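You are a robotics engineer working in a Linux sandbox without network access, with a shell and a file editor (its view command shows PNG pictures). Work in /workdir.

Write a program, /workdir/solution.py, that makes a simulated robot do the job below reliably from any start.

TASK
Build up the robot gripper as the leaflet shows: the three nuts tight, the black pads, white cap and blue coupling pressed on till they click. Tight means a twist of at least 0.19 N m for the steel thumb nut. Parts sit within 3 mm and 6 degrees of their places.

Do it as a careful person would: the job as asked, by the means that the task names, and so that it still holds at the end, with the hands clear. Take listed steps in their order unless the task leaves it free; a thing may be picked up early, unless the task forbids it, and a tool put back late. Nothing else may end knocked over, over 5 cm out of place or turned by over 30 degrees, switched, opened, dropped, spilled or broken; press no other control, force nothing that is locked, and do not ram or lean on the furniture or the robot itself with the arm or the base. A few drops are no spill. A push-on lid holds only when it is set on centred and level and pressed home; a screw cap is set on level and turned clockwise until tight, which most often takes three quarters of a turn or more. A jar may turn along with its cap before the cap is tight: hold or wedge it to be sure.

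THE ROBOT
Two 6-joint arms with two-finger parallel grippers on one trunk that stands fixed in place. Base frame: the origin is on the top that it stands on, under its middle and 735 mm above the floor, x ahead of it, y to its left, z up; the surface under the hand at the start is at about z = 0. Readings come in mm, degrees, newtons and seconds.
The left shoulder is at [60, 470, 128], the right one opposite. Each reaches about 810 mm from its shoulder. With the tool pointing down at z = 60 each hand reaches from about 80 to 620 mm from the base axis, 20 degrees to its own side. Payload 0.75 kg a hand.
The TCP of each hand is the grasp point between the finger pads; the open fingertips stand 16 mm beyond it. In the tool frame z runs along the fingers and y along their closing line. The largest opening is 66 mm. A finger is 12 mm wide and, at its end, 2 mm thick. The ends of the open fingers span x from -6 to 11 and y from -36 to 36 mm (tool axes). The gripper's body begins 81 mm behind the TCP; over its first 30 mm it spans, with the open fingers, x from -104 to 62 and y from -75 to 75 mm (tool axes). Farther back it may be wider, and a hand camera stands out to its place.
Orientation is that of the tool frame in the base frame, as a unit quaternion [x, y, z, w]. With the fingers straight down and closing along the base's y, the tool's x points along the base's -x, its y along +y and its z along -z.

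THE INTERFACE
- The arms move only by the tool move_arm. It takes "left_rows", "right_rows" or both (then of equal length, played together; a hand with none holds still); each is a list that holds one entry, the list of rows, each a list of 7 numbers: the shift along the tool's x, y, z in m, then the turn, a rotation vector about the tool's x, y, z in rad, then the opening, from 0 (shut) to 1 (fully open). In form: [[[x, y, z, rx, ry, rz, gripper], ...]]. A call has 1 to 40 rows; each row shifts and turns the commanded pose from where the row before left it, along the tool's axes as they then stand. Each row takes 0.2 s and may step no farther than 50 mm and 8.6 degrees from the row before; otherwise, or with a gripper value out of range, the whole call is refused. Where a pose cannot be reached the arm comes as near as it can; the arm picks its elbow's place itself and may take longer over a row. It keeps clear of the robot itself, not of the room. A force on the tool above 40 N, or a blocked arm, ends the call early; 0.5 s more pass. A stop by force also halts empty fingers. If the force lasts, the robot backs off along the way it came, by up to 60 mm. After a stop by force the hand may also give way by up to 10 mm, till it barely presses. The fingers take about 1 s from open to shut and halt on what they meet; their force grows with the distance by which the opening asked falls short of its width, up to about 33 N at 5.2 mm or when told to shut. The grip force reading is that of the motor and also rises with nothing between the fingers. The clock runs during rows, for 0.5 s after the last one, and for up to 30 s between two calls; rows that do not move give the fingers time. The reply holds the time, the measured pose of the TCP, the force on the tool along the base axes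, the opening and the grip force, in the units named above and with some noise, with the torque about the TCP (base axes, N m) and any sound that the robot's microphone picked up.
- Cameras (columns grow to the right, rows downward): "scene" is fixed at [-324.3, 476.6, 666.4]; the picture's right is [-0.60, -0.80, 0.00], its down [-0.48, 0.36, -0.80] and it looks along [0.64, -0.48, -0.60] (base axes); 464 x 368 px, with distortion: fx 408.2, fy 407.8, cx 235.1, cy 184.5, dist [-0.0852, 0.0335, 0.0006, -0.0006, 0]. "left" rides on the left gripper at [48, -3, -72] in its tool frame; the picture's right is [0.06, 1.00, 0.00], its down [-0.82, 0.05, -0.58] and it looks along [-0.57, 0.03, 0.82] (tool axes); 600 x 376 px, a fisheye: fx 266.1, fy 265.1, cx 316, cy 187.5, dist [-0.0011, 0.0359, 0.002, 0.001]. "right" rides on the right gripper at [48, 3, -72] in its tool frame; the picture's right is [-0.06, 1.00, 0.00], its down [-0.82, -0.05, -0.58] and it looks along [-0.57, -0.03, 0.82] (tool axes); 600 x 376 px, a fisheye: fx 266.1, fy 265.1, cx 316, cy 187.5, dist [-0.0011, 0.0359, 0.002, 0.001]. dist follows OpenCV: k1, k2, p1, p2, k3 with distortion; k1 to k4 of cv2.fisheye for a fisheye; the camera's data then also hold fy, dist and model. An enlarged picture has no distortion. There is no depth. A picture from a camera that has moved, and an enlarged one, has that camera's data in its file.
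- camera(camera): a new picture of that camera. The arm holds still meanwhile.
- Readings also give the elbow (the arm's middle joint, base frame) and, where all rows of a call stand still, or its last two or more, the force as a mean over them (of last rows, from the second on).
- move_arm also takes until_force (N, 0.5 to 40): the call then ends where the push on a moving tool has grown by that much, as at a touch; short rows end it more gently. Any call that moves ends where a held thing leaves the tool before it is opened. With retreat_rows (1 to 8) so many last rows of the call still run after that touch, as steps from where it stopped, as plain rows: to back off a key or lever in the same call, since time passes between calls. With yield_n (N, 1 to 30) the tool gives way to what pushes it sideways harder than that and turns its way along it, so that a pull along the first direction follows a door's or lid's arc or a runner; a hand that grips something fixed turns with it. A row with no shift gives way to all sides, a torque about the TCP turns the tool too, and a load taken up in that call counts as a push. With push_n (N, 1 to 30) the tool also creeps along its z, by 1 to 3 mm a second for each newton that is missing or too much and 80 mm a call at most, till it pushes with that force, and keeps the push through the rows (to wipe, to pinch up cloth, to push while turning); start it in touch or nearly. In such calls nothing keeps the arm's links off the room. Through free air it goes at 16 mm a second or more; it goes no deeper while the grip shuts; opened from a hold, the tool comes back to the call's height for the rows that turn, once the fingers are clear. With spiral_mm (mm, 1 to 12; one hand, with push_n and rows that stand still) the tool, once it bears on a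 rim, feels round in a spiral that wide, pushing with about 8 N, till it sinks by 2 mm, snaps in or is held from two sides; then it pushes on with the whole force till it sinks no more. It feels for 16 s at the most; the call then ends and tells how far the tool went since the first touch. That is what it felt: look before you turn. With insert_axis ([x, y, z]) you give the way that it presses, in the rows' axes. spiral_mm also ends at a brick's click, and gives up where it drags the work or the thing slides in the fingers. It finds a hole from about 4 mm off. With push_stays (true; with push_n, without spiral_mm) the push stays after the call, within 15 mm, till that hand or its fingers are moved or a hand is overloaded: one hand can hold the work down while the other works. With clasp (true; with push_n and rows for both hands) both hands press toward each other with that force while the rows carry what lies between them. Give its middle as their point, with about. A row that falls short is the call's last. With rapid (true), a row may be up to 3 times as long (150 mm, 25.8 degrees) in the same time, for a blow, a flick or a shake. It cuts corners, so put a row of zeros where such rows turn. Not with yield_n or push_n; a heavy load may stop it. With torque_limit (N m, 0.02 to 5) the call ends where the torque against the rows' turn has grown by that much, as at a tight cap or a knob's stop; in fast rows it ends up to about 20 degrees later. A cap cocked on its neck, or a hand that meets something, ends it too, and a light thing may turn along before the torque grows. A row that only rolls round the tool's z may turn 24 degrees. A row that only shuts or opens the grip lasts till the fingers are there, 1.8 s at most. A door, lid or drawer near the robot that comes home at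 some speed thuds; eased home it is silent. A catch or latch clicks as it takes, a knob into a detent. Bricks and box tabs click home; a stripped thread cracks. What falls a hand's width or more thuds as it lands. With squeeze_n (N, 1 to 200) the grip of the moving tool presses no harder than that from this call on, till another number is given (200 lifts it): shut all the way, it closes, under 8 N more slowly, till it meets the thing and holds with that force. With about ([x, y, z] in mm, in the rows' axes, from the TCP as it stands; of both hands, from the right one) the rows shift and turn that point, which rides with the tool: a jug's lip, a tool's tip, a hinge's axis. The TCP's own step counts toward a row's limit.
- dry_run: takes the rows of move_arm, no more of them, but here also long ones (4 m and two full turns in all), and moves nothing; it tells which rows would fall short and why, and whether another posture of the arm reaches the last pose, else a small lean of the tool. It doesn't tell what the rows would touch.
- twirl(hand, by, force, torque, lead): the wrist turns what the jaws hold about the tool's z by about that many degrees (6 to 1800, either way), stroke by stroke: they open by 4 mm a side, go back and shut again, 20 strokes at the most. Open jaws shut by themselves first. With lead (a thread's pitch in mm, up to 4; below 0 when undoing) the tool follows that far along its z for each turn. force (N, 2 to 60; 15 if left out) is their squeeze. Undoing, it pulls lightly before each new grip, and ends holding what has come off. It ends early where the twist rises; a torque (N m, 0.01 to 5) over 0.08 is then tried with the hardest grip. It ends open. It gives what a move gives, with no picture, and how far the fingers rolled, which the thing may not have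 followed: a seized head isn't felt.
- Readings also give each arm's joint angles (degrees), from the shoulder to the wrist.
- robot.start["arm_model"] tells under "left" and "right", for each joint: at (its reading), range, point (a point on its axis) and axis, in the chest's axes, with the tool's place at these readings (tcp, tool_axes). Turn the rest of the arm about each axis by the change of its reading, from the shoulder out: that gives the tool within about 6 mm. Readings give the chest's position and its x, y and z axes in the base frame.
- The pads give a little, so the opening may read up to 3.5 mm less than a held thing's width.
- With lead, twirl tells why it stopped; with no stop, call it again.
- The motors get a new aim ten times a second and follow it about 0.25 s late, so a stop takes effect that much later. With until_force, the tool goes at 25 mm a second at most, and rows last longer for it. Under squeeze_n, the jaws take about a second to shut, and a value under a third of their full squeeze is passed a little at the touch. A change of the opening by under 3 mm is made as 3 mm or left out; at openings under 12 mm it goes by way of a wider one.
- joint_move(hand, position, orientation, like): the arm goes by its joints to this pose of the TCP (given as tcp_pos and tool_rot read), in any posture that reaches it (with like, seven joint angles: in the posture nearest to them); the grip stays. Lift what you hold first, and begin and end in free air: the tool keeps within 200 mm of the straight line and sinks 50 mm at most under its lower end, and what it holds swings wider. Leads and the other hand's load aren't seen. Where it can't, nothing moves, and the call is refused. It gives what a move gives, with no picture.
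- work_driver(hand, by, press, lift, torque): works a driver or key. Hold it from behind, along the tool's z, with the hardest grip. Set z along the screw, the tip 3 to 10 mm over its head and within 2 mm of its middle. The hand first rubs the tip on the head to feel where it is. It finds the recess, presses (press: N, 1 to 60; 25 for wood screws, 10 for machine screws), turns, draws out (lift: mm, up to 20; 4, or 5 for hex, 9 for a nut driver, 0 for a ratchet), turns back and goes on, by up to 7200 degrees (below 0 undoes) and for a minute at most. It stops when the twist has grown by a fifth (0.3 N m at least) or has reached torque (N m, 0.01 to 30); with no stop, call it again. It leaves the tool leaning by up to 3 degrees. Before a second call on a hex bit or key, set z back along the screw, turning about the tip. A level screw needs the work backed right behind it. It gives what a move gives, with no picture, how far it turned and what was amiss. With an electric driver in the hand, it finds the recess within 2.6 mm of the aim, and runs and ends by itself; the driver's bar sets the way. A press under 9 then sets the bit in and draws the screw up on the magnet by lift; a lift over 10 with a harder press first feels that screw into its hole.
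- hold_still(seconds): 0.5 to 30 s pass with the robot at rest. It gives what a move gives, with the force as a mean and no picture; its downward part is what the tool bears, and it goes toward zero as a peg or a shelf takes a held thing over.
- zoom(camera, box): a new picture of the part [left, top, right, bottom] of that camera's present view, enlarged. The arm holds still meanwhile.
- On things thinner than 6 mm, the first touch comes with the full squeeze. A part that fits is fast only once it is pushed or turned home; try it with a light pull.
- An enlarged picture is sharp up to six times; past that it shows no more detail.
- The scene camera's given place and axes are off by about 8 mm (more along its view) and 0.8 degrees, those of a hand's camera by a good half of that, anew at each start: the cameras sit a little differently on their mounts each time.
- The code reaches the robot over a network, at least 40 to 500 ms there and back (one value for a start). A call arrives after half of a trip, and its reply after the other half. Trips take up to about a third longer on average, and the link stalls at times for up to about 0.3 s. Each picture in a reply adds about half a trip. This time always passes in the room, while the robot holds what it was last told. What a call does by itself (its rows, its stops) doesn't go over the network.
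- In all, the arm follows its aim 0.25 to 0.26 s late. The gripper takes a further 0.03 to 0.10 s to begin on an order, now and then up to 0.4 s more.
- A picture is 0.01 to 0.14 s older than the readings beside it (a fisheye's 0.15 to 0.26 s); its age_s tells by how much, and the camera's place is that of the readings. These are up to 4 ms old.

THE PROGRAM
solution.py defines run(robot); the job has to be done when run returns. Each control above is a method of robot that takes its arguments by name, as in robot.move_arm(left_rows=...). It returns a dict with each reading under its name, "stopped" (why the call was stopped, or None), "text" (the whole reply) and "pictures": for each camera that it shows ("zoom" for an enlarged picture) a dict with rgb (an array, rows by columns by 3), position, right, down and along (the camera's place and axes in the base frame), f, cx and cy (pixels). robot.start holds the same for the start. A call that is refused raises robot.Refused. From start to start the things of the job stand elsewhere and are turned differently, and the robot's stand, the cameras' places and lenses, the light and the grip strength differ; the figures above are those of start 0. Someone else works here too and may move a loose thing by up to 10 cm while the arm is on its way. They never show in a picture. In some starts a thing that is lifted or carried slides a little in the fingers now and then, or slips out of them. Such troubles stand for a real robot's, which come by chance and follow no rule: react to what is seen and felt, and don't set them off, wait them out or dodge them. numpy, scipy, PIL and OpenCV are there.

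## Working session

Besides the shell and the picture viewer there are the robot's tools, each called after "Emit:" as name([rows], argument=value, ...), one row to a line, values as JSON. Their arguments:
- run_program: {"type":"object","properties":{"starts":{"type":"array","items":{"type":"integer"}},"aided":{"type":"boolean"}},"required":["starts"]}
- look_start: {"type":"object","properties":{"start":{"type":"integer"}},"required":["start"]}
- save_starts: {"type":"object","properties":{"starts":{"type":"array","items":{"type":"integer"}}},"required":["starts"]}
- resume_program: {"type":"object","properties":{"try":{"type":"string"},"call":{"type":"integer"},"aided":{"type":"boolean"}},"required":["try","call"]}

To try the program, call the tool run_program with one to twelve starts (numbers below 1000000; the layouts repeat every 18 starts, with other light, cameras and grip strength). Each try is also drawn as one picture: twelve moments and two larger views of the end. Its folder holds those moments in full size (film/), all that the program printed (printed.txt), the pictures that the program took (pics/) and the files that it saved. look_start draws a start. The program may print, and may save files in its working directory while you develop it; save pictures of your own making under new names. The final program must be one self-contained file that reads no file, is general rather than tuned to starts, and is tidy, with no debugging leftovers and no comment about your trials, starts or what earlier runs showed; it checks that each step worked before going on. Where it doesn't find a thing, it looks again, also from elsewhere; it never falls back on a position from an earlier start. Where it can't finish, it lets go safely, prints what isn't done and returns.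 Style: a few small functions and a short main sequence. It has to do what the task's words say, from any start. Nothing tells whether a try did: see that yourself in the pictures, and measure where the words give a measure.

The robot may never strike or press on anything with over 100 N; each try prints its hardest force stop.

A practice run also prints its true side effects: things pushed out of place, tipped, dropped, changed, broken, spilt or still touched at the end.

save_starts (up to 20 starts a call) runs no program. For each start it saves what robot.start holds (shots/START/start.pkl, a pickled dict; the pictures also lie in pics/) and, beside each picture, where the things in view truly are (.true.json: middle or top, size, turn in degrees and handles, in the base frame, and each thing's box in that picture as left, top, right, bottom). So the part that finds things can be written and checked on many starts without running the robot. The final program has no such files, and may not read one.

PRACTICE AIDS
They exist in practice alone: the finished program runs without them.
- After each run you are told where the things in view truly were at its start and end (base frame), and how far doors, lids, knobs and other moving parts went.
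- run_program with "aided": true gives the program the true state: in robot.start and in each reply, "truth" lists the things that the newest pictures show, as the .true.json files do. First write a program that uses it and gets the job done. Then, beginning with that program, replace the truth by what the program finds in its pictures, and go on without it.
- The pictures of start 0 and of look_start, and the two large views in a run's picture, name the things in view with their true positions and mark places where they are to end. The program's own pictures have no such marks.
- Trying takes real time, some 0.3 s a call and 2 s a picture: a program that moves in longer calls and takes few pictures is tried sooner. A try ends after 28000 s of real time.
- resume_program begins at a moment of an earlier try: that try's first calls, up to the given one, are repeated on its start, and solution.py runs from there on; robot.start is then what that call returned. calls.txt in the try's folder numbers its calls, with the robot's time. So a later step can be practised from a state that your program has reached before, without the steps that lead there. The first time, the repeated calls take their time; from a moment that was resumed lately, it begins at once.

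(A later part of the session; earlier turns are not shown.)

```bash
cd /workdir && cat src/c_vision.py src/d_kin.py src/e_parts.py
```

```text
# ---------------------------------------------------------------- fitting shapes to pictures

class View:
    """An enlarged picture from a hand's camera."""

    def __init__(self, picture, arm):
        self.rgb, self.arm, self.width = picture["rgb"], arm, arm.width
        self.f, self.centre = picture["f"], np.array([picture["cx"], picture["cy"]])
        told = shift(*picture["position"])
        told[:3, :3] = Rotation.from_matrix(np.transpose([picture[k] for k in ("right", "down", "along")])).as_matrix()
        self.read = inverse(arm.side, told @ inv(MOUNT[arm.side]))
        self.cache = {}
        self.place()

    def place(self):
        """Work out where the camera stood, with the arm's present calibration."""
        self.tool = forward(self.arm.side, self.read + self.arm.errors[:6])
        self.pose = self.tool @ self.arm.mount
        self.screens = [(fingers(round(self.width)), self.tool)]

    def project(self, points):
        local = apply(inv(self.pose), points)
        return self.centre + self.f * local[..., :2] / np.maximum(local[..., 2:], 1.0)

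    def on_plane(self, pixels, height):
        pixels = np.asarray(pixels, float)
        rays = np.concatenate([(pixels - self.centre) / self.f, np.ones(pixels.shape[:-1] + (1,))], -1)
        rays = rays @ self.pose[:3, :3].T
        return self.pose[:3, 3] + rays * (height - self.pose[2, 3]) / np.minimum(rays[..., 2:], -1e-3)

    def slopes(self, sigma):
        """The colour gradient's tensor (xx, xy, yy) at one scale."""
        if sigma not in self.cache:
            smooth = cv2.GaussianBlur(np.log(self.rgb.astype(np.float32) + 20), (0, 0), sigma)
            gx = cv2.Sobel(smooth, cv2.CV_32F, 1, 0, scale=sigma / 8)
            gy = cv2.Sobel(smooth, cv2.CV_32F, 0, 1, scale=sigma / 8)
            self.cache[sigma] = np.dstack([(a * b).mean(2) for a, b in ((gx, gx), (gx, gy), (gy, gy))])
        return self.cache[sigma]

    def edges(self, blur):
        """How surely (0 to 255) an edge of each of 12 directions passes near each pixel."""
        key = ("edges", blur)
        if key not in self.cache:
            if blur:
                size = 2 * int(round(blur * 0.6)) + 1
                disc = cv2.getStructuringElement(cv2.MORPH_RECT, (size, size))
                maps = [cv2.GaussianBlur(cv2.dilate(m, disc), (0, 0), blur * 0.7) for m in self.edges(0)]
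            else:
                xx, xy, yy = cv2.split(self.slopes(1.3))
                total = xx + yy + 1e-9
                strength = total / (total + EDGE_STEP ** 2)
                c, s = (xx - yy) / total, 2 * xy / total
                maps = [np.uint8(255 * strength * np.clip(c * np.cos(a) + s * np.sin(a), 0, 1) ** 3 + 0.5)
                        for a in np.arange(12, dtype=np.float32) * np.float32(np.pi / 6)]
            self.cache[key] = np.array(maps)
        return self.cache[key]


EDGE_STEP = 0.018


def blocked(points, eye, planes):
    """Which points the convex solid (rows of n, d with n x <= d) hides from the eye."""
    rate = (eye - points) @ planes[:, :3].T
    room = planes[:, 3] - 0.15 - points @ planes[:, :3].T
    t = room / np.where(np.abs(rate) < 1e-9, 1e-9, rate)
    enter = np.where(rate < 0, t, 0).max(1)
    leave = np.where(rate >= 0, t, 1).min(1)
    return enter < leave


class Outline:
    """The edge points of a shape that a view can see, and how they move with the shape's pose."""

    def __init__(self, view, shape, pose, framed=True):
        self.view = view
        eye = apply(inv(pose), view.pose[:3, 3])
        points, tangents = shape.edges_from(eye)
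        world = apply(pose, points)
        pixels = view.project(world)
        seen = (pixels > 4).all(1) & (pixels < np.array(view.rgb.shape[1::-1]) - 5).all(1) | (not framed)
        for other, where in [(shape, pose)] + view.screens:
            back = inv(where)
            for planes in other.solids:
                seen[seen] = ~blocked(apply(back, world[seen]), apply(back, view.pose[:3, 3]), planes)
        self.seen = seen
        self.points, self.pixels = points[seen], pixels[seen]
        along = unit(view.project(apply(pose, self.points + 0.1 * tangents[seen])) - self.pixels)
        self.normals = along[:, ::-1] * [1, -1]
        self.sector = np.round(np.arctan2(self.normals[:, 1], self.normals[:, 0]) * 12 / np.pi).astype(int) % 12
        self.motion = np.stack([(view.project(apply(pose @ nudge(step), self.points)) - self.pixels) / 0.01
                                for step in np.eye(6) * 0.01], -1)

    def support(self, steps, blur):
        """Per step of the pose and per point: how well the picture shows that edge."""
        maps = self.view.edges(blur)
        u, v = (np.int32(np.float32(steps) @ np.float32(self.motion[:, k].T) + np.float32(self.pixels[:, k] + 0.5))
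                .clip(0, maps.shape[2 - k] - 1) for k in (0, 1))
        return maps.take((np.int32(self.sector) * maps.shape[1] + v) * maps.shape[2] + u) / np.float32(255)

    def offsets(self, reach):
        """Per point: the distance in pixels to the likeliest edge across it, and its weight."""
        span = np.arange(-reach - 1, reach + 1.01, 0.5)
        at = (self.pixels[:, None] + span[None, :, None] * self.normals[:, None]).astype(np.float32)
        tensor = cv2.remap(self.view.slopes(1.0), at[..., 0], at[..., 1], cv2.INTER_CUBIC,
                           borderMode=cv2.BORDER_REPLICATE)
        nx, ny = self.normals[:, :1], self.normals[:, 1:]
        power = np.maximum(tensor[..., 0] * nx * nx + 2 * tensor[..., 1] * nx * ny + tensor[..., 2] * ny * ny, 0)
        straight = power / (np.abs(tensor[..., 0] + tensor[..., 2]) + 1e-9)
        size = np.sqrt(power)
        left, mid, right = size[:, :-2], size[:, 1:-1], size[:, 2:]
        weight = (mid > left) * (mid >= right) * (power / (power + EDGE_STEP ** 2) * straight ** 3)[:, 1:-1]
        best = (weight * np.exp(-(span[1:-1] / reach) ** 2)).argmax(1)
        rows = np.arange(len(best))
        a, b, c = left[rows, best], mid[rows, best], right[rows, best]
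        return span[1:-1][best] + 0.25 * (a - c) / np.minimum(a - 2 * b + c, -1e-9), weight[rows, best]


def outlines_of(views, shape, pose):
    return [o for o in (Outline(view, shape, pose) for view in views) if len(o.points) > 5]


def match(views, shape, pose):
    """The share of the shape's visible edges that the pictures bear out."""
    found = [o.support(np.zeros((1, 6)), 1.5)[0] for o in outlines_of(views, shape, pose)]
    return float(np.concatenate(found).mean()) if found else 0.0


def search(views, shape, guess, spread):
    """Coarse to fine random search within the spread (6 x 6, a root of the covariance) of a guess."""
    random = np.random.default_rng(0)
    mean, root = np.zeros(6), np.eye(6)
    for _ in range(7):
        outlines = outlines_of(views, shape, guess @ nudge(spread @ mean))
        if not outlines:
            break
        wobble = np.mean([np.sqrt(((o.motion @ spread @ root) ** 2).sum((1, 2)).mean()) for o in outlines])
        blur = next((b for b in (12, 6, 3) if wobble > 3 * b), 1.5)
        tries = random.standard_normal((1200, 6)) @ root.T
        tries[0] = 0
        score = np.concatenate([o.support(tries @ spread.T, blur) for o in outlines], 1).mean(1)
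        best = tries[np.argsort(0.002 * ((mean + tries) ** 2).sum(1) - score)[:30]]
        centre = best[:8].mean(0)
        root = np.linalg.cholesky((best - centre).T @ (best - centre) / 20 + 0.03 * root @ root.T)
        mean = mean + centre
        if wobble < 2:
            break
    return guess @ nudge(spread @ mean)


def polish(views, shape, pose, guess, spread):
    """Least squares on the distances to the edges; gives the pose and what the pictures tell of it."""
    prior = np.linalg.inv(spread @ spread.T)
    told = np.zeros((6, 6))
    for reach, scale in ((5, 2.0), (3, 1.0), (2.5, 0.7), (2.5, 0.6)):
        outlines = outlines_of(views, shape, pose)
        if not outlines:
            break
        gaps, weights = (np.concatenate(x) for x in zip(*[o.offsets(reach) for o in outlines]))
        slope = np.concatenate([np.einsum("ni,nij->nj", o.normals, o.motion) for o in outlines])
        so_far, step = six_of(inv(guess) @ pose), np.zeros(6)
        for _ in range(6):
            w = 0.3 * weights / (1 + ((gaps - slope @ step) / scale) ** 2) ** 2
            told = slope.T @ (slope * w[:, None])
            step = np.linalg.solve(told + prior, slope.T @ (w * gaps) - prior @ so_far)
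        pose = pose @ nudge(step)
    return pose, told


def fit(views, shape, guess, sigma, frame=None):
    """The pose near a guess at which the shape suits the pictures best, its match and its information.

    sigma holds the guess's six uncertainties, along and about the axes of frame (else the shape's own)."""
    local = np.eye(4) if frame is None else inv(guess) @ frame
    spread = np.kron(np.eye(2), local[:3, :3])
    spread[:3, 3:] = np.radians(np.cross(local[:3, 3], local[:3, :3], axis=0))
    spread = spread * sigma
    pose, told = polish(views, shape, search(views, shape, guess, spread), guess, spread)
    return pose, match(views, shape, pose), told


# ---------------------------------------------------------------- the arms' kinematics

UPPER, UPPER_RISE, FOREARM, HAND = 305.85, 78.77, 300.0, 199.75
LOWEST = np.array([-120, -80, 21, -130, 18, -165])
HIGHEST = np.array([120, 64, 150, 130, 122, 165])
PLAY = np.array([0.15, 0.6, 0.22, 0.15, 0.18, 0.1])  # half of each joint's dead band
SIGN = {"left": -1, "right": 1}
MOUNT = {"left": nudge([47.5, -3.0, -70.7, -28.06, -26.45, 83.65]),
         "right": nudge([47.5, 2.9, -71.7, -26.87, -28.52, 90.24])}


def shoulder(side):
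    return np.array([60.0, -470.0 * SIGN[side], 128.0])


def forward(side, q):
    """The pose of the TCP at six joint angles."""
    s = SIGN[side]
    elbow = shift(*shoulder(side)) @ rz(s * q[0]) @ ry(q[1] - UPPER_RISE) @ shift(UPPER)
    wrist = elbow @ ry(q[2] - 90 + UPPER_RISE) @ shift(FOREARM)
    return wrist @ rx(s * q[3]) @ ry(q[4]) @ rx(s * q[5]) @ shift(HAND) @ ry(90)


def inverse(side, pose):
    """The joint angles, elbow up, that bring the TCP to a pose (or nearest, with a straight arm); takes arrays too."""
    s, (x, y, z, place) = SIGN[side], np.moveaxis(pose[..., :3, :], (-1, -2), (0, 1))
    wrist = ((place - HAND * z).T - shoulder(side)).T
    far = np.clip(np.linalg.norm(wrist, axis=0), 20, UPPER + FOREARM - 1e-6)
    rise, heading = np.arctan2(wrist[2], np.hypot(wrist[0], wrist[1])), np.arctan2(wrist[1], wrist[0])
    above = np.arccos((UPPER ** 2 + far ** 2 - FOREARM ** 2) / (2 * UPPER * far))
    below = np.arccos((FOREARM ** 2 + far ** 2 - UPPER ** 2) / (2 * FOREARM * far))

    def from_forearm(v):
        out, across = np.cos(heading) * v[0] + np.sin(heading) * v[1], np.cos(heading) * v[1] - np.sin(heading) * v[0]
        cos, sin = np.cos(below - rise), np.sin(below - rise)
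        return cos * out - sin * v[2], across, sin * out + cos * v[2]

    x, y, z = map(from_forearm, (x, y, z))
    angles = [s * heading, -rise - above, above + below, s * np.arctan2(z[1], -z[2]), np.arccos(np.clip(z[0], -1, 1)),
              s * np.arctan2(y[0], -x[0])]
    return np.degrees(np.stack(angles, -1)) + [0, UPPER_RISE, 90 - UPPER_RISE, 0, 0, 0]


def raised(side, q, height):
    """The posture with the tool that much higher, drawn in toward the shoulder if it has to be."""
    pose = shift(z=height) @ forward(side, q)
    wrist = pose[:3, 3] - HAND * pose[:3, 2] - shoulder(side)
    out = min(1.0, np.sqrt(max(592 ** 2 - wrist[2] ** 2, 0)) / np.hypot(*wrist[:2]))
    return np.clip(inverse(side, shift(*(wrist[:2] * (out - 1))) @ pose), LOWEST, HIGHEST) if height else q


def sweep(side, postures, pace=30.0):
    """Postures in between the given ones, no more than pace mm or 7 degrees apart."""
    path = []
    for a, b in zip(postures, postures[1:]):
        marks = [forward(side, q) for q in np.linspace(a, b, 9)]
        steps = np.array([six_of(inv(m) @ n) for m, n in zip(marks, marks[1:])]) * 8
        count = np.maximum(np.linalg.norm(steps[:, :3], axis=1) / pace, np.linalg.norm(steps[:, 3:], axis=1) / 7)
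        path += list(np.linspace(a, b, int(np.ceil(count.max())) + 1)[1:])
    return path


# ---------------------------------------------------------------- the gripper

TIP_X, TIP_Z, FULL = 3.2, 16.8, 66.0  # the middle of the fingertips' end; the widest opening


def finger_section(back, width):
    """The corners of one finger's cross-section, that far behind its tip."""
    half = 5.4 + 0.265 * back
    return [(TIP_X + x, width / 2 + y, TIP_Z - back) for x in (-half, half) for y in (0.085 * back, 2 + 0.3 * back)]


@functools.lru_cache(maxsize=None)
def fingers(width):
    """Both fingers, a little oversized, as what they hide."""
    shape = Shape()
    corners = np.array(finger_section(0, width) + finger_section(66, width))
    for side in (-1, 1):
        shape.hull([(c + d) * [1, side, 1] for c in corners for d in itertools.product((-0.5, 0.5), repeat=3)])
    return shape


def fingertips(width):
    """The edges of the fingertips that the hand's camera sees."""
    shape = Shape()
    for side in (-1, 1):
        far, near, rim, root = np.array([(-2.14, width / 2, 16.85), (8.47, width / 2, 16.85),
                                         (8.47, width / 2 + 1.75, 16.85), (-7.93, width / 2 + 1.85, -5.15)]) * [1, side, 1]
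        shape.line(root, far).line(far, near).line(near, rim)
    return shape


@functools.lru_cache(maxsize=None)
def skin(width):
    """Points on the gripper's skin, and the room that each of them needs."""
    points = []
    for back in (0, 3, 6, 10, 14, 19, 24, 30, 37, 45, 54, 64, 75):
        a, b, c, d = np.array(finger_section(back, width))
        count = 4 if back < 10 else 5
        points += [p * [1, side, 1] for p in (*np.linspace(a, c, count), *np.linspace(b, d, count)) for side in (-1, 1)]
    for xs, ys, zs in (((-22, 22), np.linspace(-75, 75, 11), (-72, -111)), ((36, 50, 62), (-12, 0, 12), (-62, -78, -95)),
                       (np.linspace(-104, -30, 6), (-24, 0, 24), (-83, -125)), ((-35, 35), (-35, 35), (-140, -170, -200))):
        points += list(itertools.product(xs, ys, zs))
    points = np.array(points, float)
    return points, 0.6 + 0.03 * (TIP_Z - points[:, 2]) + 0.05 * np.maximum(-40 - points[:, 2], 0)


# ---------------------------------------------------------------- the kit

WOOD, GREY, GOLD, RED, BLUE, CORK, OTHER, HIDDEN = range(8)
TOP = 58.0  # the height of the body's top, in which its frame lies


def body_shape():
    shape = Shape(2.0).drum(79.5, -TOP, -12)
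    for slot in map(rz, (0, 120, 240)):
        turned = yaw_of(slot)
        shape.ring(79.7, 0, first=turned + 10, last=turned + 110)
        shape.path([(78.6, 12.73), (27, 12.73), (27, -12.73), (78.6, -12.73)], 0, slot)
        shape.hull(apply(slot, [(x, y, z) for z in (-12, 0) for x, y in [(22, 12.8), (0, 25.5)] + [
            (79.5 * np.cos(a), 79.5 * np.sin(a)) for a in np.radians(np.linspace(9.3, 110.7, 9))]]))
        shape.ring(4, -2.58, *apply(slot, [43, 0, 0])[:2])
        for side in (-32, 32):
            shape.ring(4.36, 0.89, *apply(slot @ rz(side), [68, 0, 0])[:2])
    shape.drum(26.8, -12, 0).ring(2.95, 44.6).rod(3.99, 0, 43.6)
    return shape.ring(2.98, 11.5, -61.9).rod(3.92, 0, 10.5, -61.9)


def star_shape():
    shape = Shape().drum(11, 0, 8).ring(5.35, 8).ring(5.35, 0)
    for angle in (0, 120, 240):
        for z in (0, 8):
            shape.path([(9.8, 4.9), (40.5, 4.9), (40.5, -4.9), (9.8, -4.9)], z, rz(angle))
            shape.ring(11, z, first=angle + 27, last=angle + 93)
        shape.block((0, 40.5), (-4.9, 4.9), (0, 8), rz(angle))
    return shape


def cork_shape():
    shape = Shape(2.0).box((-45.8, 45.8), (-69.8, 69.8), (0, 15))
    for y in (-48, 0, 48):
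        shape.ring(5.5, 15, -26, y).ring(4, 15, 26, y)
    return shape


Grasp = collections.namedtuple("Grasp", "tool width cost")  # tool: the TCP's pose in the part's frame
PINCH = shift(TIP_X, 0, TIP_Z - 4)  # the point between the fingertips, in the tool's frame
ACROSS, ALONG, ENDS = np.eye(4), rz(90), rx(90)  # the fingers close along a part's y, x or z
LEANS = sorted({0, 8, 16, 24, 31, 38, 45, 52, 60, 75} | {90, 105, 120, 135, 150, 165, 180})


class Kind:
    """A sort of part. Its frame lies in the middle of its underside as it is built in."""

    def __init__(self, name, colour, shape, holds, rests, period=360, flips=False, shade=(0.4, 9.0), fill=0.7,
                 squeeze=200):
        """holds: (point, closing line, width, cost); rests: the ways it can lie; period: of its turning symmetry;
        shade: its brightness over the table's; fill: the least share of it that shows its colour."""
        self.name, self.colour, self.shape, self.shade, self.fill = name, colour, shape, shade, fill
        self.period, self.squeeze = period, squeeze
        self.points = np.vstack(shape.corners)
        self.middle = shift(z=self.points[:, 2].max() / 2)
        self.size = np.linalg.norm(self.points - self.middle[:3, 3], axis=1).max()
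        self.rests = [self.laid(rest) for rest in rests]
        self.turns = np.array([rz(angle) for angle in range(0, 360, period)])
        self.alike = np.vstack([self.turns, self.middle @ rx(180) @ inv(self.middle) @ self.turns][:1 + flips])
        self.grasps = [Grasp(shift(*point) @ line @ ry(180 + lean) @ rz(half) @ shift(z=-back) @ inv(PINCH), width,
                             cost + 9 * back)
                       for point, line, width, cost in holds for lean in LEANS + [-a for a in LEANS[1:-1]]
                       for half in ((0,) if period < 120 and line is ACROSS else (0, 180)) for back in (0, 1.5, 3)]

    def laid(self, rest):
        """Its pose when it lies on the table that way, with its middle over the origin."""
        pose = rest @ inv(self.middle)
        return shift(z=-apply(pose, self.points)[:, 2].min()) @ pose


BODY = body_shape()
UP, LYING, OVER = np.eye(4), ry(90), rx(180)
JAW = Kind("base jaw", GREY,
           Shape().box((-23.9, 23.9), (-11.9, 11.9), (0, 20)).ring(6.1, 20, -10).ring(6.1, 0, -10)
           .rod(2.85, 20, 47.3, 13).ring(2.4, 48, 13),
           [((0, 0, 17), ACROSS, 24, 0), ((0, 0, 10), ACROSS, 24, 3), ((-14, 0, 12), ACROSS, 24, 20),
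            ((14, 0, 12), ACROSS, 24, 20), ((0, 0, 10), ALONG, 48, 25)],
           [UP, rx(90), rx(-90), ry(90), ry(-90)], shade=(0.75, 9), fill=0.3)
DOWEL = Kind("brass dowel", GOLD,
             Shape(0.7).rod(5, 1, 20).ring(4, 21).ring(5, 20).ring(5, 1).ring(4, 0).drum(4, 0, 21),
             [((0, 0, 16.5), ACROSS, 10, 0), ((0, 0, 10.5), ACROSS, 10, 3), ((0, 0, 10.5), ENDS, 21, 30)],
             [UP, LYING], 15, True, fill=0.45)
FINGER = Kind("red finger", RED,
              Shape().box((-30.9, 30.9), (-10.9, 10.9), (0, 12)).ring(4.5, 12, 19).ring(6.2, 12, -4).ring(4.5, 0, 19)
              .ring(6.2, 0, -4).ring(8, 15, -21).ring(5.1, 15, -21).drum(8, 12, 15, -21),
              [((0, 0, 6), ACROSS, 22, 0), ((-16, 0, 6), ACROSS, 22, 20), ((16, 0, 6), ACROSS, 22, 20),
               ((0, 0, 6), ALONG, 62, 45)],
              [UP, rx(90), rx(-90), OVER @ ry(-2.9)], fill=0.55)
NUT = Kind("thumb nut", GREY,
           Shape().rod(12.8, 1, 14).ring(12, 15).ring(4.15, 15).ring(12, 0).ring(4.15, 0).drum(12, 0, 15),
           [((-2.7, 0, 7), ACROSS, 26, 0), ((0, 0, 7.5), ENDS, 15, 30)], [UP, LYING], 15, True,
           shade=(0.75, 9), fill=0.3)
SPRING = Kind("spring", GREY,
              Shape(0.7).rod(7.4, 0, 25.4).ring(7.4, 25.4).ring(6, 25.4).ring(7.4, 0.6),
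              [((0, 0, 20), ACROSS, 15, 0), ((0, 0, 13), ACROSS, 15, 5)], [UP, LYING], 15, True,
              shade=(0.7, 9), fill=0.15, squeeze=18)
STAR = Kind("yellow star", GOLD, star_shape(), [((22, 0, 5), ACROSS, 10, 0), ((32, 0, 5), ACROSS, 10, 20)],
            [UP], 120, True)
COUPLING = Kind("blue coupling", BLUE,
                Shape(0.7).rod(8, 0.5, 20.5).ring(8, 0.5).ring(5.25, 0).ring(8, 20.5).ring(6.5, 22).drum(6.5, 0, 22)
                .rod(5.5, 22, 25).ring(5.5, 25).ring(2.1, 25),
                [((0, 0, 15), ACROSS, 16, 0), ((0, 0, 10), ACROSS, 16, 10), ((0, 0, 20), ACROSS, 16, 40),
                 ((0, 0, 2), ACROSS, 16, 40), ((0, 0, 12.5), ENDS, 25, 30)],
                [LYING, UP, OVER], 15, fill=0.3)
CAP = Kind("white cap", GREY, Shape(0.7).rod(8.5, 0, 12).ring(8.5, 0).ring(8.5, 12).ring(7, 13.5).drum(7, 0, 13.5),
           [((0, 0, 7), ACROSS, 17, 0), ((0, 0, 7), ENDS, 13.5, 30)], [UP, LYING, OVER], 15, shade=(1.1, 9))
PAD = Kind("black pad", GREY,
           Shape(0.7).rod(4, 1, 10).ring(3, 0).ring(4, 1).ring(7.55, 10).rod(8.15, 11, 37).ring(7, 39).drum(7, 10, 39),
           [((0, 0, 28), ACROSS, 16.5, 0), ((0, 0, 21), ACROSS, 16.5, 10), ((0, 0, 36), ACROSS, 16.5, 40),
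            ((0, 0, 12), ACROSS, 16.5, 40), ((0, 0, 19.5), ENDS, 39, 30)],
           [LYING, OVER], 15, shade=(0, 0.75))
KINDS = (JAW, DOWEL, FINGER, NUT, SPRING, STAR, COUPLING, CAP, PAD)
PRESSED = (COUPLING, CAP, PAD)

# The leaflet's steps. pose: in the body's frame; entry: how far above that the part meets its pin or hole;
# rest: how far above it the part is let go, or stops until it is screwed or pressed.
Seat = collections.namedtuple("Seat", "name kind slot pose entry rest")
SEATS = [Seat(kind.name + ("" if slot is None else f" {slot + 1}"), kind, slot, rz(120 * (slot or 0)) @ pose, entry, rest)
         for kind, slots, pose, entry, rest in (
             (JAW, range(3), shift(53.5, 0, -12), 12, 0), (DOWEL, range(3), shift(43, 0, -2.6), 10.6, 0),
             (FINGER, range(3), shift(47, 0, 8), 28, 0), (NUT, range(3), shift(66, 0, 20), 16, 6.5),
             (SPRING, [None], shift(), 44.6, 8), (STAR, [None], rz(60) @ shift(z=26), 18.6, 0),
             (COUPLING, [None], shift(-61.9), 11.5, 4), (CAP, [None], shift(z=35.2), 9.4, 2),
             (PAD, range(3), shift(26, 0, 13.4), 9.6, 2)) for slot in slots]
```

```bash
cd /workdir && cat src/f_arm.py src/g_scene.py src/h_calib.py
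```

```text
# ---------------------------------------------------------------- an arm

class Mishap(Exception):
    """Something has not gone as planned."""


def upward(tool):
    """The steepest way up that the open fingers can take."""
    return unit([0, 0, 1] - tool[2, 1] * tool[:3, 1])


class Arm:
    """One arm. Its poses are true ones: the readings with the errors that the calibration has found."""

    def __init__(self, robot, side):
        self.robot, self.side, self.lens = robot, side, robot.start["pictures"].get(side)
        self.errors = np.zeros(12)  # of the six joints, then of the camera's mount
        self.slack = PLAY.copy()  # the side of its dead band on which each joint's command stands
        self.lead = -self.slack  # how far else the commands have to lead the joints
        self.opening, self.home = FULL, False  # home: whether the last part has clicked or has got tight
        self.adrift = True  # whether the robot's command may differ from the one kept here
        self.kind = self.held = None  # the part between the fingers, and its pose in the tool's frame
        self.note(robot.start)
        self.anchor()

    def note(self, reply):
        """Take in a reply; the TCP's place is read more finely than the joints."""
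        self.reply, self.width = reply, reply[self.side + "_grip_width"]
        self.home = "snap" in reply["text"] or "click" in reply["text"] or self.home and "pop" not in reply["text"]
        self.adrift = "out of reach" in reply["text"] or self.adrift
        q = np.delete(reply[self.side + "_joint angles"], 2)
        here = forward(self.side, q)[:3, 3]
        rates = np.array([forward(self.side, q + step)[:3, 3] - here for step in np.eye(6) * 0.01]).T / 0.01
        self.read = q + np.linalg.pinv(rates) @ (reply[self.side + "_tcp_pos"] - here)

    @property
    def joints(self):
        return self.read + self.errors[:6]

    @property
    def pose(self):
        return forward(self.side, self.joints)

    @property
    def mount(self):
        return MOUNT[self.side] @ nudge(self.errors[6:])

    @property
    def aim(self):
        return forward(self.side, self.aimed)

    @property
    def load(self):
        """Points of what the fingers hold, in the tool's frame."""
        return apply(self.held, self.kind.points) if self.kind else PINCH[None, :3, 3]

    def spare(self, q):
        """How far a posture keeps off the joints' ends; takes arrays too."""
        return np.minimum(q - self.errors[:6] - LOWEST, HIGHEST - q + self.errors[:6]).min(-1)

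    def anchor(self):
        """Take the command to stand where the arm does, as it does after a stop."""
        self.aimed = self.edge = self.joints
        self.command, self.adrift = forward(self.side, self.read), True

    def align(self):
        """In free air: set the robot's command to the one kept here."""
        turned = Rotation.from_matrix(self.command[:3, :3]).as_quat()
        with contextlib.suppress(self.robot.Refused):
            self.note(self.robot.joint_move(hand=self.side, position=self.command[:3, 3].tolist(),
                                            orientation=turned.tolist(), like=self.reply[self.side + "_joint angles"]))
            self.adrift = False

    def follow(self, path, **options):
        """Pass through joint postures, leading each joint over its dead band; tells whether the torque limit ended that."""
        rows = []
        for q in path:
            onward = (q - self.edge) * np.sign(self.slack)
            turns = onward < -0.03 - PLAY / 4
            self.slack, self.edge = np.where(turns, -self.slack, self.slack), np.where(turns | (onward > 0), q, self.edge)
            before, self.aimed = self.command, q
            self.command = forward(self.side, np.clip(q - self.errors[:6] + self.lead + self.slack, LOWEST - 3.5, HIGHEST + 3.5))
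            step = six_of(inv(before) @ self.command)
            pieces = int(max(np.linalg.norm(step[:3]) / 49, np.linalg.norm(step[3:]) / 8.4)) + 1
            for k in range(pieces):
                row = six_of(inv(nudge(step * k / pieces)) @ nudge(step * (k + 1) / pieces))
                rows.append([*(row[:3] / 1000).tolist(), *np.radians(row[3:]).tolist(), self.opening / FULL])
        for first in range(0, len(rows), 40):
            try:
                self.note(self.robot.move_arm(**{self.side + "_rows": [rows[first:first + 40]]}, **options))
            except self.robot.Refused as refusal:
                self.reply = dict(self.reply, stopped=str(refusal))
            if self.reply["stopped"]:
                self.anchor()
                if "torque grew" in self.reply["stopped"]:
                    return True
                raise Mishap(self.reply["stopped"])
        return False

    def learn(self, share=1.0):
        """In free air: lead the command from now on by that share of what the arm has fallen short."""
        self.lead = np.clip(self.lead + share * (self.aimed - self.joints), -3, 3)

    def line(self, goal, pace=12.0):
        """Go straight to a pose from the one last aimed at, pace mm a row."""
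        start = self.aim
        way = six_of(inv(start) @ goal)
        count = int(max(np.linalg.norm(way[:3]) / pace, np.linalg.norm(way[3:]) / 5)) + 1
        shares = np.r_[np.arange(1, count), count - 0.3, count] / count
        self.follow([inverse(self.side, start @ nudge(way * share)) for share in shares])

    def rise(self, height, pace=8.0):
        self.line(shift(*height * upward(self.aim)) @ self.aim, pace)

    def push(self, done, give):
        """Aim lower and lower till done() holds, or till the tool trails by that much or pushes hard; tells which."""
        while not done():
            if (self.pose - self.aim)[2, 3] > give or self.reply[self.side + "_force"][2] > 30:
                return False
            self.line(shift(z=-3) @ self.aim, 3)
            say('    push', (self.pose - self.aim)[:3, 3], self.pose[2, 3].round(1), self.reply[self.side + '_force'], self.home)  # DEV
        return True

    def ease(self):
        """Take back a push."""
        self.line(shift(z=max((self.pose - self.aim)[2, 3] - 1, 0)) @ self.aim, 4)

    def roll(self, angle, dwell=0, **options):
        """Turn the last joint alone, to that angle, and stay there for some rows."""
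        path = np.linspace(self.aimed, np.r_[self.aimed[:5], angle], int(abs(angle - self.aimed[5]) / 8) + 2)
        return self.follow([*path[1:], *[path[-1]] * dwell], **options)

    def reach(self, goal, within=0.6, point=PINCH, tries=6):
        """Come down on a pose, and again till a point that rides with the tool stands that near its place.

        The tool rights itself a little on the way down, so that every joint ends up on the same side of its dead band."""
        out = unit((goal[:3, 3] - shoulder(self.side)) * [1, 1, 0])
        lean = np.cross(-goal[:3, 2], 1.7 * np.cross([0, 0, 1], out) - 1.4 * out)
        pivot = shift(*(goal @ point)[:3, 3])
        path = [inverse(self.side, shift(*height * upward(goal)) @ pivot @ turn(share * lean) @ inv(pivot) @ goal)
                for height, share in ((14, 0.3), (26, 1), (26, 1), (18, 0.65), (10, 0.3), (4.5, 0.1), (1.2, 0), (0, 0))]
        for attempt in range(tries):
            self.follow((sweep(self.side, [self.aimed, path[1]], 15) if attempt == 0 else path[:2]) + path[2:])
            off = (self.pose @ point - goal @ point)[:3, 3]
            say('      reach', off, round(np.linalg.norm(six_of(inv(goal) @ self.pose)[3:]), 2))  # DEV
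            if np.hypot(*off[:2]) < within * (1 + 0.1 * attempt) and abs(off[2]) < 1.2 + within:
                break
            self.learn(1.0 if np.hypot(*off[:2]) > 1.8 else 0.6)

    def grip(self, opening, **options):
        self.opening = float(np.clip(opening, 0, FULL))
        self.follow([self.aimed], **options)

    def look(self, point, radius):
        """An enlarged view of the ball of that radius round a point."""
        x, y, z = apply(inv(self.pose @ self.mount), point)
        middle = [self.lens["cx"], self.lens["cy"]] + self.lens["f"] * np.arctan2(np.hypot(x, y), z) * unit([x, y])
        half = int(np.clip(self.lens["f"] * np.arctan2(radius, np.linalg.norm([x, y, z])), 50, 150))
        u, v = np.clip(middle, half, np.array(self.lens["rgb"].shape[1::-1]) - half).astype(int).tolist()
        picture = self.robot.zoom(camera=self.side, box=[u - half, v - half, u + half, v + half])["pictures"]["zoom"]
        return View(picture, self)


# ---------------------------------------------------------------- what stands on the table

class Thing:
    def __init__(self, shape, pose, kind=None, loose=False):
        self.shape, self.pose, self.kind, self.loose, self.score = shape, pose, kind, loose, 0.0


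class Scene:
    """The things that are known, and the ways of an arm among them."""

    def __init__(self, arms):
        stand = Shape().drum(50, 0, 62).block((-22, 22), (-22, 22), (0, 700), ry(-12))
        foot = Shape().drum(78, 0, 190).drum(112, 0, 22)
        self.fixtures = [Thing(stand, np.eye(4))] + [Thing(foot, shift(*shoulder(side)[:2])) for side in SIGN]
        self.arms, self.busy, self.body, self.things, self.built = arms, None, None, [], {}
        self.filled = None  # the seat in which a part has been left that is not yet known to be home
        self.setbacks = []  # the tool poses at which something has gone wrong with the present sort of part

    def gaps(self, points, but=(), most=40.0):
        """Per point: how far it is from the nearest thing, if that is no farther than most."""
        gaps = np.full(len(points), most)
        for thing in self.fixtures + self.things:
            near = np.linalg.norm(points - thing.pose[:3, 3], axis=1) < thing.shape.radius + most
            if thing not in but and near.any():
                gaps[near] = np.minimum(gaps[near], thing.shape.gaps(apply(inv(thing.pose), points[near])))
        return gaps

    def room_for(self, tool, width, but=(), floor=1.0):
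        """The least that is left to spare between the gripper and any thing, or floor times that to the table."""
        points, needs = skin(round(width))
        points = apply(tool, points)
        over = floor * (points[:, 2] - needs).min()
        return over if over < 0 else min(over, (self.gaps(points, but) - needs).min())

    def go(self, arm, goal):
        """Take an arm to a posture, with the other one parked out of its way."""
        for other in self.arms:
            if other is not arm and effort(other.joints, PARKED) > 30:
                self.travel(other, PARKED)
        self.busy = arm
        self.travel(arm, goal)

    def travel(self, arm, goal):
        """Take an arm to a posture, over whatever lies between."""
        ends = [forward(arm.side, q) for q in (arm.joints, goal)]

        def spare(q):
            tool = forward(arm.side, q)
            load = apply(tool, arm.load)
            room = min(self.gaps(load).min(), load[:, 2].min(),
                       *(self.room_for(tool, width) for width in {arm.width, arm.opening or arm.width}))
            return room - min(22, 0.4 * min(distance(tool, end) for end in ends) - 1)

        best = None
        for height in (0, 80, 110, 140, 170, 210, 260, 320):
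            via = [raised(arm.side, q, max(height - end[2, 3], 0)) for q, end in zip((arm.joints, goal), ends)]
            stops = [arm.joints, *via, goal]
            worst = min(map(spare, sweep(arm.side, stops, 12) or [goal]))
            if best is None or worst > best[0] + 1:
                best = worst, stops
            if worst >= 0:
                break
        path = sweep(arm.side, best[1]) or [goal]
        before = path[-2] if len(path) > 1 else arm.joints
        arm.follow([(arm.joints * 2 + path[0]) / 3, *path[:-1], (before + goal * 2) / 3, goal, goal])
        if arm.adrift:
            arm.align()
        arm.learn(0.7)


PARKED = np.array([5.0, -25, 110, 0, 95, 0])
DOWN = ry(180)  # the tool pointing straight down
SIGHT = 14.0  # the camera sees best along a line this far off the tool's axis


def viewing_pose(arm, point, far, yaw, lean):
    """The tool pose that shows a point from that far, along a line that leans from the vertical."""
    tool = rz(yaw) @ ry(lean + SIGHT) @ DOWN
    sight = apply(tool @ ry(-SIGHT), [0, 0, far])
    return shift(*(point - sight - apply(tool, arm.mount[:3, 3]))) @ tool


def effort(a, b):
    return np.abs((a - b) * [2, 1, 1, 0.5, 0.5, 0.25]).sum()


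def vantage(scene, arm, point, far, leans=(0, -15, 15, -30, 30), yaws=range(0, 360, 20)):
    """The cost and the posture of the handiest view of a point, or None."""
    options = []
    for yaw, lean in itertools.product(yaws, leans):
        q = inverse(arm.side, viewing_pose(arm, point, far, yaw, lean))
        if arm.spare(q) > 0:
            options.append((effort(q, arm.joints) + 8 * abs(lean) + abs(q[3]), q))
    options.sort(key=lambda option: option[0])
    return next((o for o in options if scene.room_for(forward(arm.side, o[1]), FULL) > 18), None)


# ---------------------------------------------------------------- colours

def hues(view):
    """Per pixel: how red and how yellow it is, whatever its brightness."""
    tone = np.log(cv2.GaussianBlur(view.rgb.astype(np.float32), (0, 0), 1.3) + 6)
    return tone[..., :2] - tone[..., 1:]


def silhouette(view, solids, grow=0):
    """The pixels that (shape, pose) pairs cover."""
    mask = np.zeros(view.rgb.shape[:2], np.uint8)
    for shape, pose in solids:
        for corners in shape.corners:
            local = apply(inv(view.pose) @ pose, corners)
            if local[:, 2].min() > 1:
                pixels = (view.centre + view.f * local[:, :2] / local[:, 2:]).clip(-3e4, 3e4)
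                cv2.fillConvexPoly(mask, cv2.convexHull(pixels.astype(np.int32)), 1)
    return cv2.dilate(mask, cv2.getStructuringElement(cv2.MORPH_ELLIPSE, (2 * grow + 1,) * 2)) > 0


def learn_wood(arm, views):
    """The table's hue in this arm's camera is the commonest warm one."""
    found = np.vstack([hues(view)[::8, ::8].reshape(-1, 2) for view in views if view.arm is arm])
    arm.wood = np.median(found[found.sum(1) > np.percentile(found.sum(1), 25)], axis=0)


def colours(view):
    """Per pixel: its colour, told from the table's."""
    if "colours" not in view.cache:
        off = hues(view) - view.arm.wood
        hidden = silhouette(view, view.screens[:1], 6)
        plain = (np.abs(off).max(2) < 0.07) & ~hidden
        if plain.mean() > 0.1:
            off -= np.median(off[plain], axis=0)
        red, yellow = off[..., 0], off[..., 1]
        view.cache["colours"] = np.select(
            [hidden, red > 0.3 + np.maximum(yellow, 0), (red < -0.25) & (yellow > -0.1), yellow > 0.16,
             red + yellow < -0.75, 0.6 * red + yellow < -0.14, (red > 0.1) & (yellow > -0.05)],
            [HIDDEN, RED, OTHER, GOLD, BLUE, GREY, CORK], WOOD).astype(np.uint8)
    return view.cache["colours"]


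CELL = 4.0
GRID = np.stack(np.meshgrid(np.arange(-60, 700, CELL), np.arange(-600, 600, CELL), indexing="ij"), -1)


def colours_at(views, height):
    """Per view and per cell of the grid at that height: the colour seen there."""
    points = np.dstack([GRID, np.full(GRID.shape[:2], height)])
    return np.array([cv2.remap(colours(view), view.project(points).astype(np.float32), None, cv2.INTER_NEAREST,
                               borderValue=HIDDEN) for view in views])


# ---------------------------------------------------------------- the body, and calibrating on it

def find_body(scene, views):
    """Look for a grey disc with table round it, and fit the body there."""
    seen = colours_at(views, TOP)
    grey = ((seen == GREY).sum(0) / np.maximum((seen != HIDDEN).sum(0), 1)).astype(np.float32)
    radius = np.hypot(*np.mgrid[-30:31, -30:31]) * CELL
    disc, ring = radius < 72, (radius > 92) & (radius < 115)
    score = cv2.filter2D(grey, -1, disc / disc.sum() - ring / ring.sum()) + 1e-3 * (seen != HIDDEN).any(0)
    for thing in scene.fixtures:
        score[np.linalg.norm(GRID - thing.pose[:2, 3], axis=2) < 150] = -1
    middle = np.r_[GRID.reshape(-1, 2)[score.argmax()], TOP]
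    scene.body = Thing(BODY, shift(*middle))
    scene.things.append(scene.body)
    for arm in sorted(scene.arms, key=lambda arm: arm is not views[-1].arm):
        for far in (230, 280):
            way = vantage(scene, arm, middle, far)
            if way:
                scene.go(arm, way[1])
                view = arm.look(middle, 105)
                tries = [fit([view], scene.body.shape, shift(*middle) @ rz(yaw), [12, 12, 8, 2, 2, 12]) for yaw in range(0, 120, 30)]
                pose = max(tries, key=lambda t: t[1])[0]
                pose, score = max((fit([view], scene.body.shape, pose @ rz(yaw), [1] * 6) for yaw in (0, 120, 240)), key=lambda t: t[1])[:2]
                if score > 0.6:
                    scene.body.pose = shift(*pose[:2, 3], TOP) @ rz(yaw_of(pose))
                    return True
    scene.things.remove(scene.body)
    return False


ERROR_SIZES = np.array([1.2, 0.6, 0.6, 3.0, 2.5, 3.0, 4, 4, 8, 0.6, 0.6, 0.6])
SIGHTINGS = ((0, 0, 200), (70, 25, 170), (140, 0, 170), (140, -35, 200), (50, -35, 170), (-50, -35, 200),
             (-140, -30, 170), (-140, 10, 220), (-70, 25, 190), (0, 20, 160))  # heading, lean, distance


def adjust(scene, sightings, tips):
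    """Find the arms' errors and the body's pose that suit all sightings of the body and of the fingertips."""
    def misfit(x):
        body = inv(shift(*x[:3]) @ rz(x[3]))
        errors = dict(zip(scene.arms, x[4:].reshape(2, 12)))
        gaps = [six_of(body @ forward(arm.side, read + errors[arm][:6]) @ MOUNT[arm.side] @ nudge(errors[arm][6:]) @ seen)
                * [3, 3, 3, 7, 7, 7] for arm, read, seen in sightings]
        gaps += [six_of(MOUNT[arm.side] @ nudge(errors[arm][6:]) @ seen) * [3, 3, 3, 0, 0, 2] for arm, seen in tips]
        return np.r_[np.ravel(gaps), (x[2] - TOP) / 0.5, x[4:] / np.tile(ERROR_SIZES, 2)]

    x = np.r_[scene.body.pose[:3, 3], yaw_of(scene.body.pose), np.ravel([arm.errors for arm in scene.arms])]
    x = least_squares(misfit, least_squares(misfit, x, max_nfev=4).x, loss="soft_l1", f_scale=2, max_nfev=6).x
    scene.body.pose = shift(*x[:3]) @ rz(x[3])
    for arm, errors in zip(scene.arms, x[4:].reshape(2, 12)):
        arm.errors = errors


def calibrate(scene):
    """Let each hand's camera look at the body from all round; tells whether both have seen enough of it."""
    sightings, tips = [], []
    for arm in sorted(scene.arms, key=lambda arm: arm is not scene.busy):
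        count = 0
        for heading, lean, far in SIGHTINGS:
            middle = scene.body.pose[:3, 3]
            outward = np.degrees(np.arctan2(*(middle - shoulder(arm.side))[1::-1]))
            way = vantage(scene, arm, middle, far, [lean, lean * 0.7, lean - 12], outward + heading + np.array([0, -15, 15]))
            if way:
                scene.go(arm, way[1])
                view = arm.look(middle, 90)
                sigma = np.array([12, 12, 12, 3.5, 3.5, 3.5]) / (1, 1.7, 2.5, 3.5, 5)[min(count, 4)]
                pose, score, _ = max((fit([view], scene.body.shape, scene.body.pose, sigma * k) for k in (0.4, 1)), key=lambda t: t[1])
                say('calib', arm.side, heading, lean, six_of(inv(scene.body.pose) @ pose), round(score, 2))  # DEV
                if score > 0.65:
                    count += 1
                    sightings.append((arm, view.read, inv(view.pose) @ pose))
                    view.screens = []
                    pose, score, _ = fit([view], fingertips(view.width), view.tool, [1, 1, 1.5, 0.05, 0.05, 0.5])
                    if count > 3 and score > 0.75:
                        tips.append((arm, inv(view.pose) @ pose))
                    adjust(scene, sightings, tips)
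        say('errors', arm.side, arm.errors, six_of(scene.body.pose))  # DEV
        if count < 4:
            return False
    return True


def survey(scene, offset=0.0):
    """Views of the whole table within reach, from above."""
    views = []
    for arm in sorted(scene.arms, key=lambda arm: arm is not scene.busy):
        spots = ((290, 420), (470, 420), (480, 250), (280, 255), (100, 260), (110, 85), (280, 85), (450, 80))
        for x, y in spots[::-1 if scene.busy is arm else 1]:
            point = np.array([x + offset, offset / 2 - SIGN[arm.side] * y, 0])
            way = vantage(scene, arm, point, 350)
            if way:
                scene.go(arm, way[1])
                views.append(arm.look(point, 150))
    return views
```

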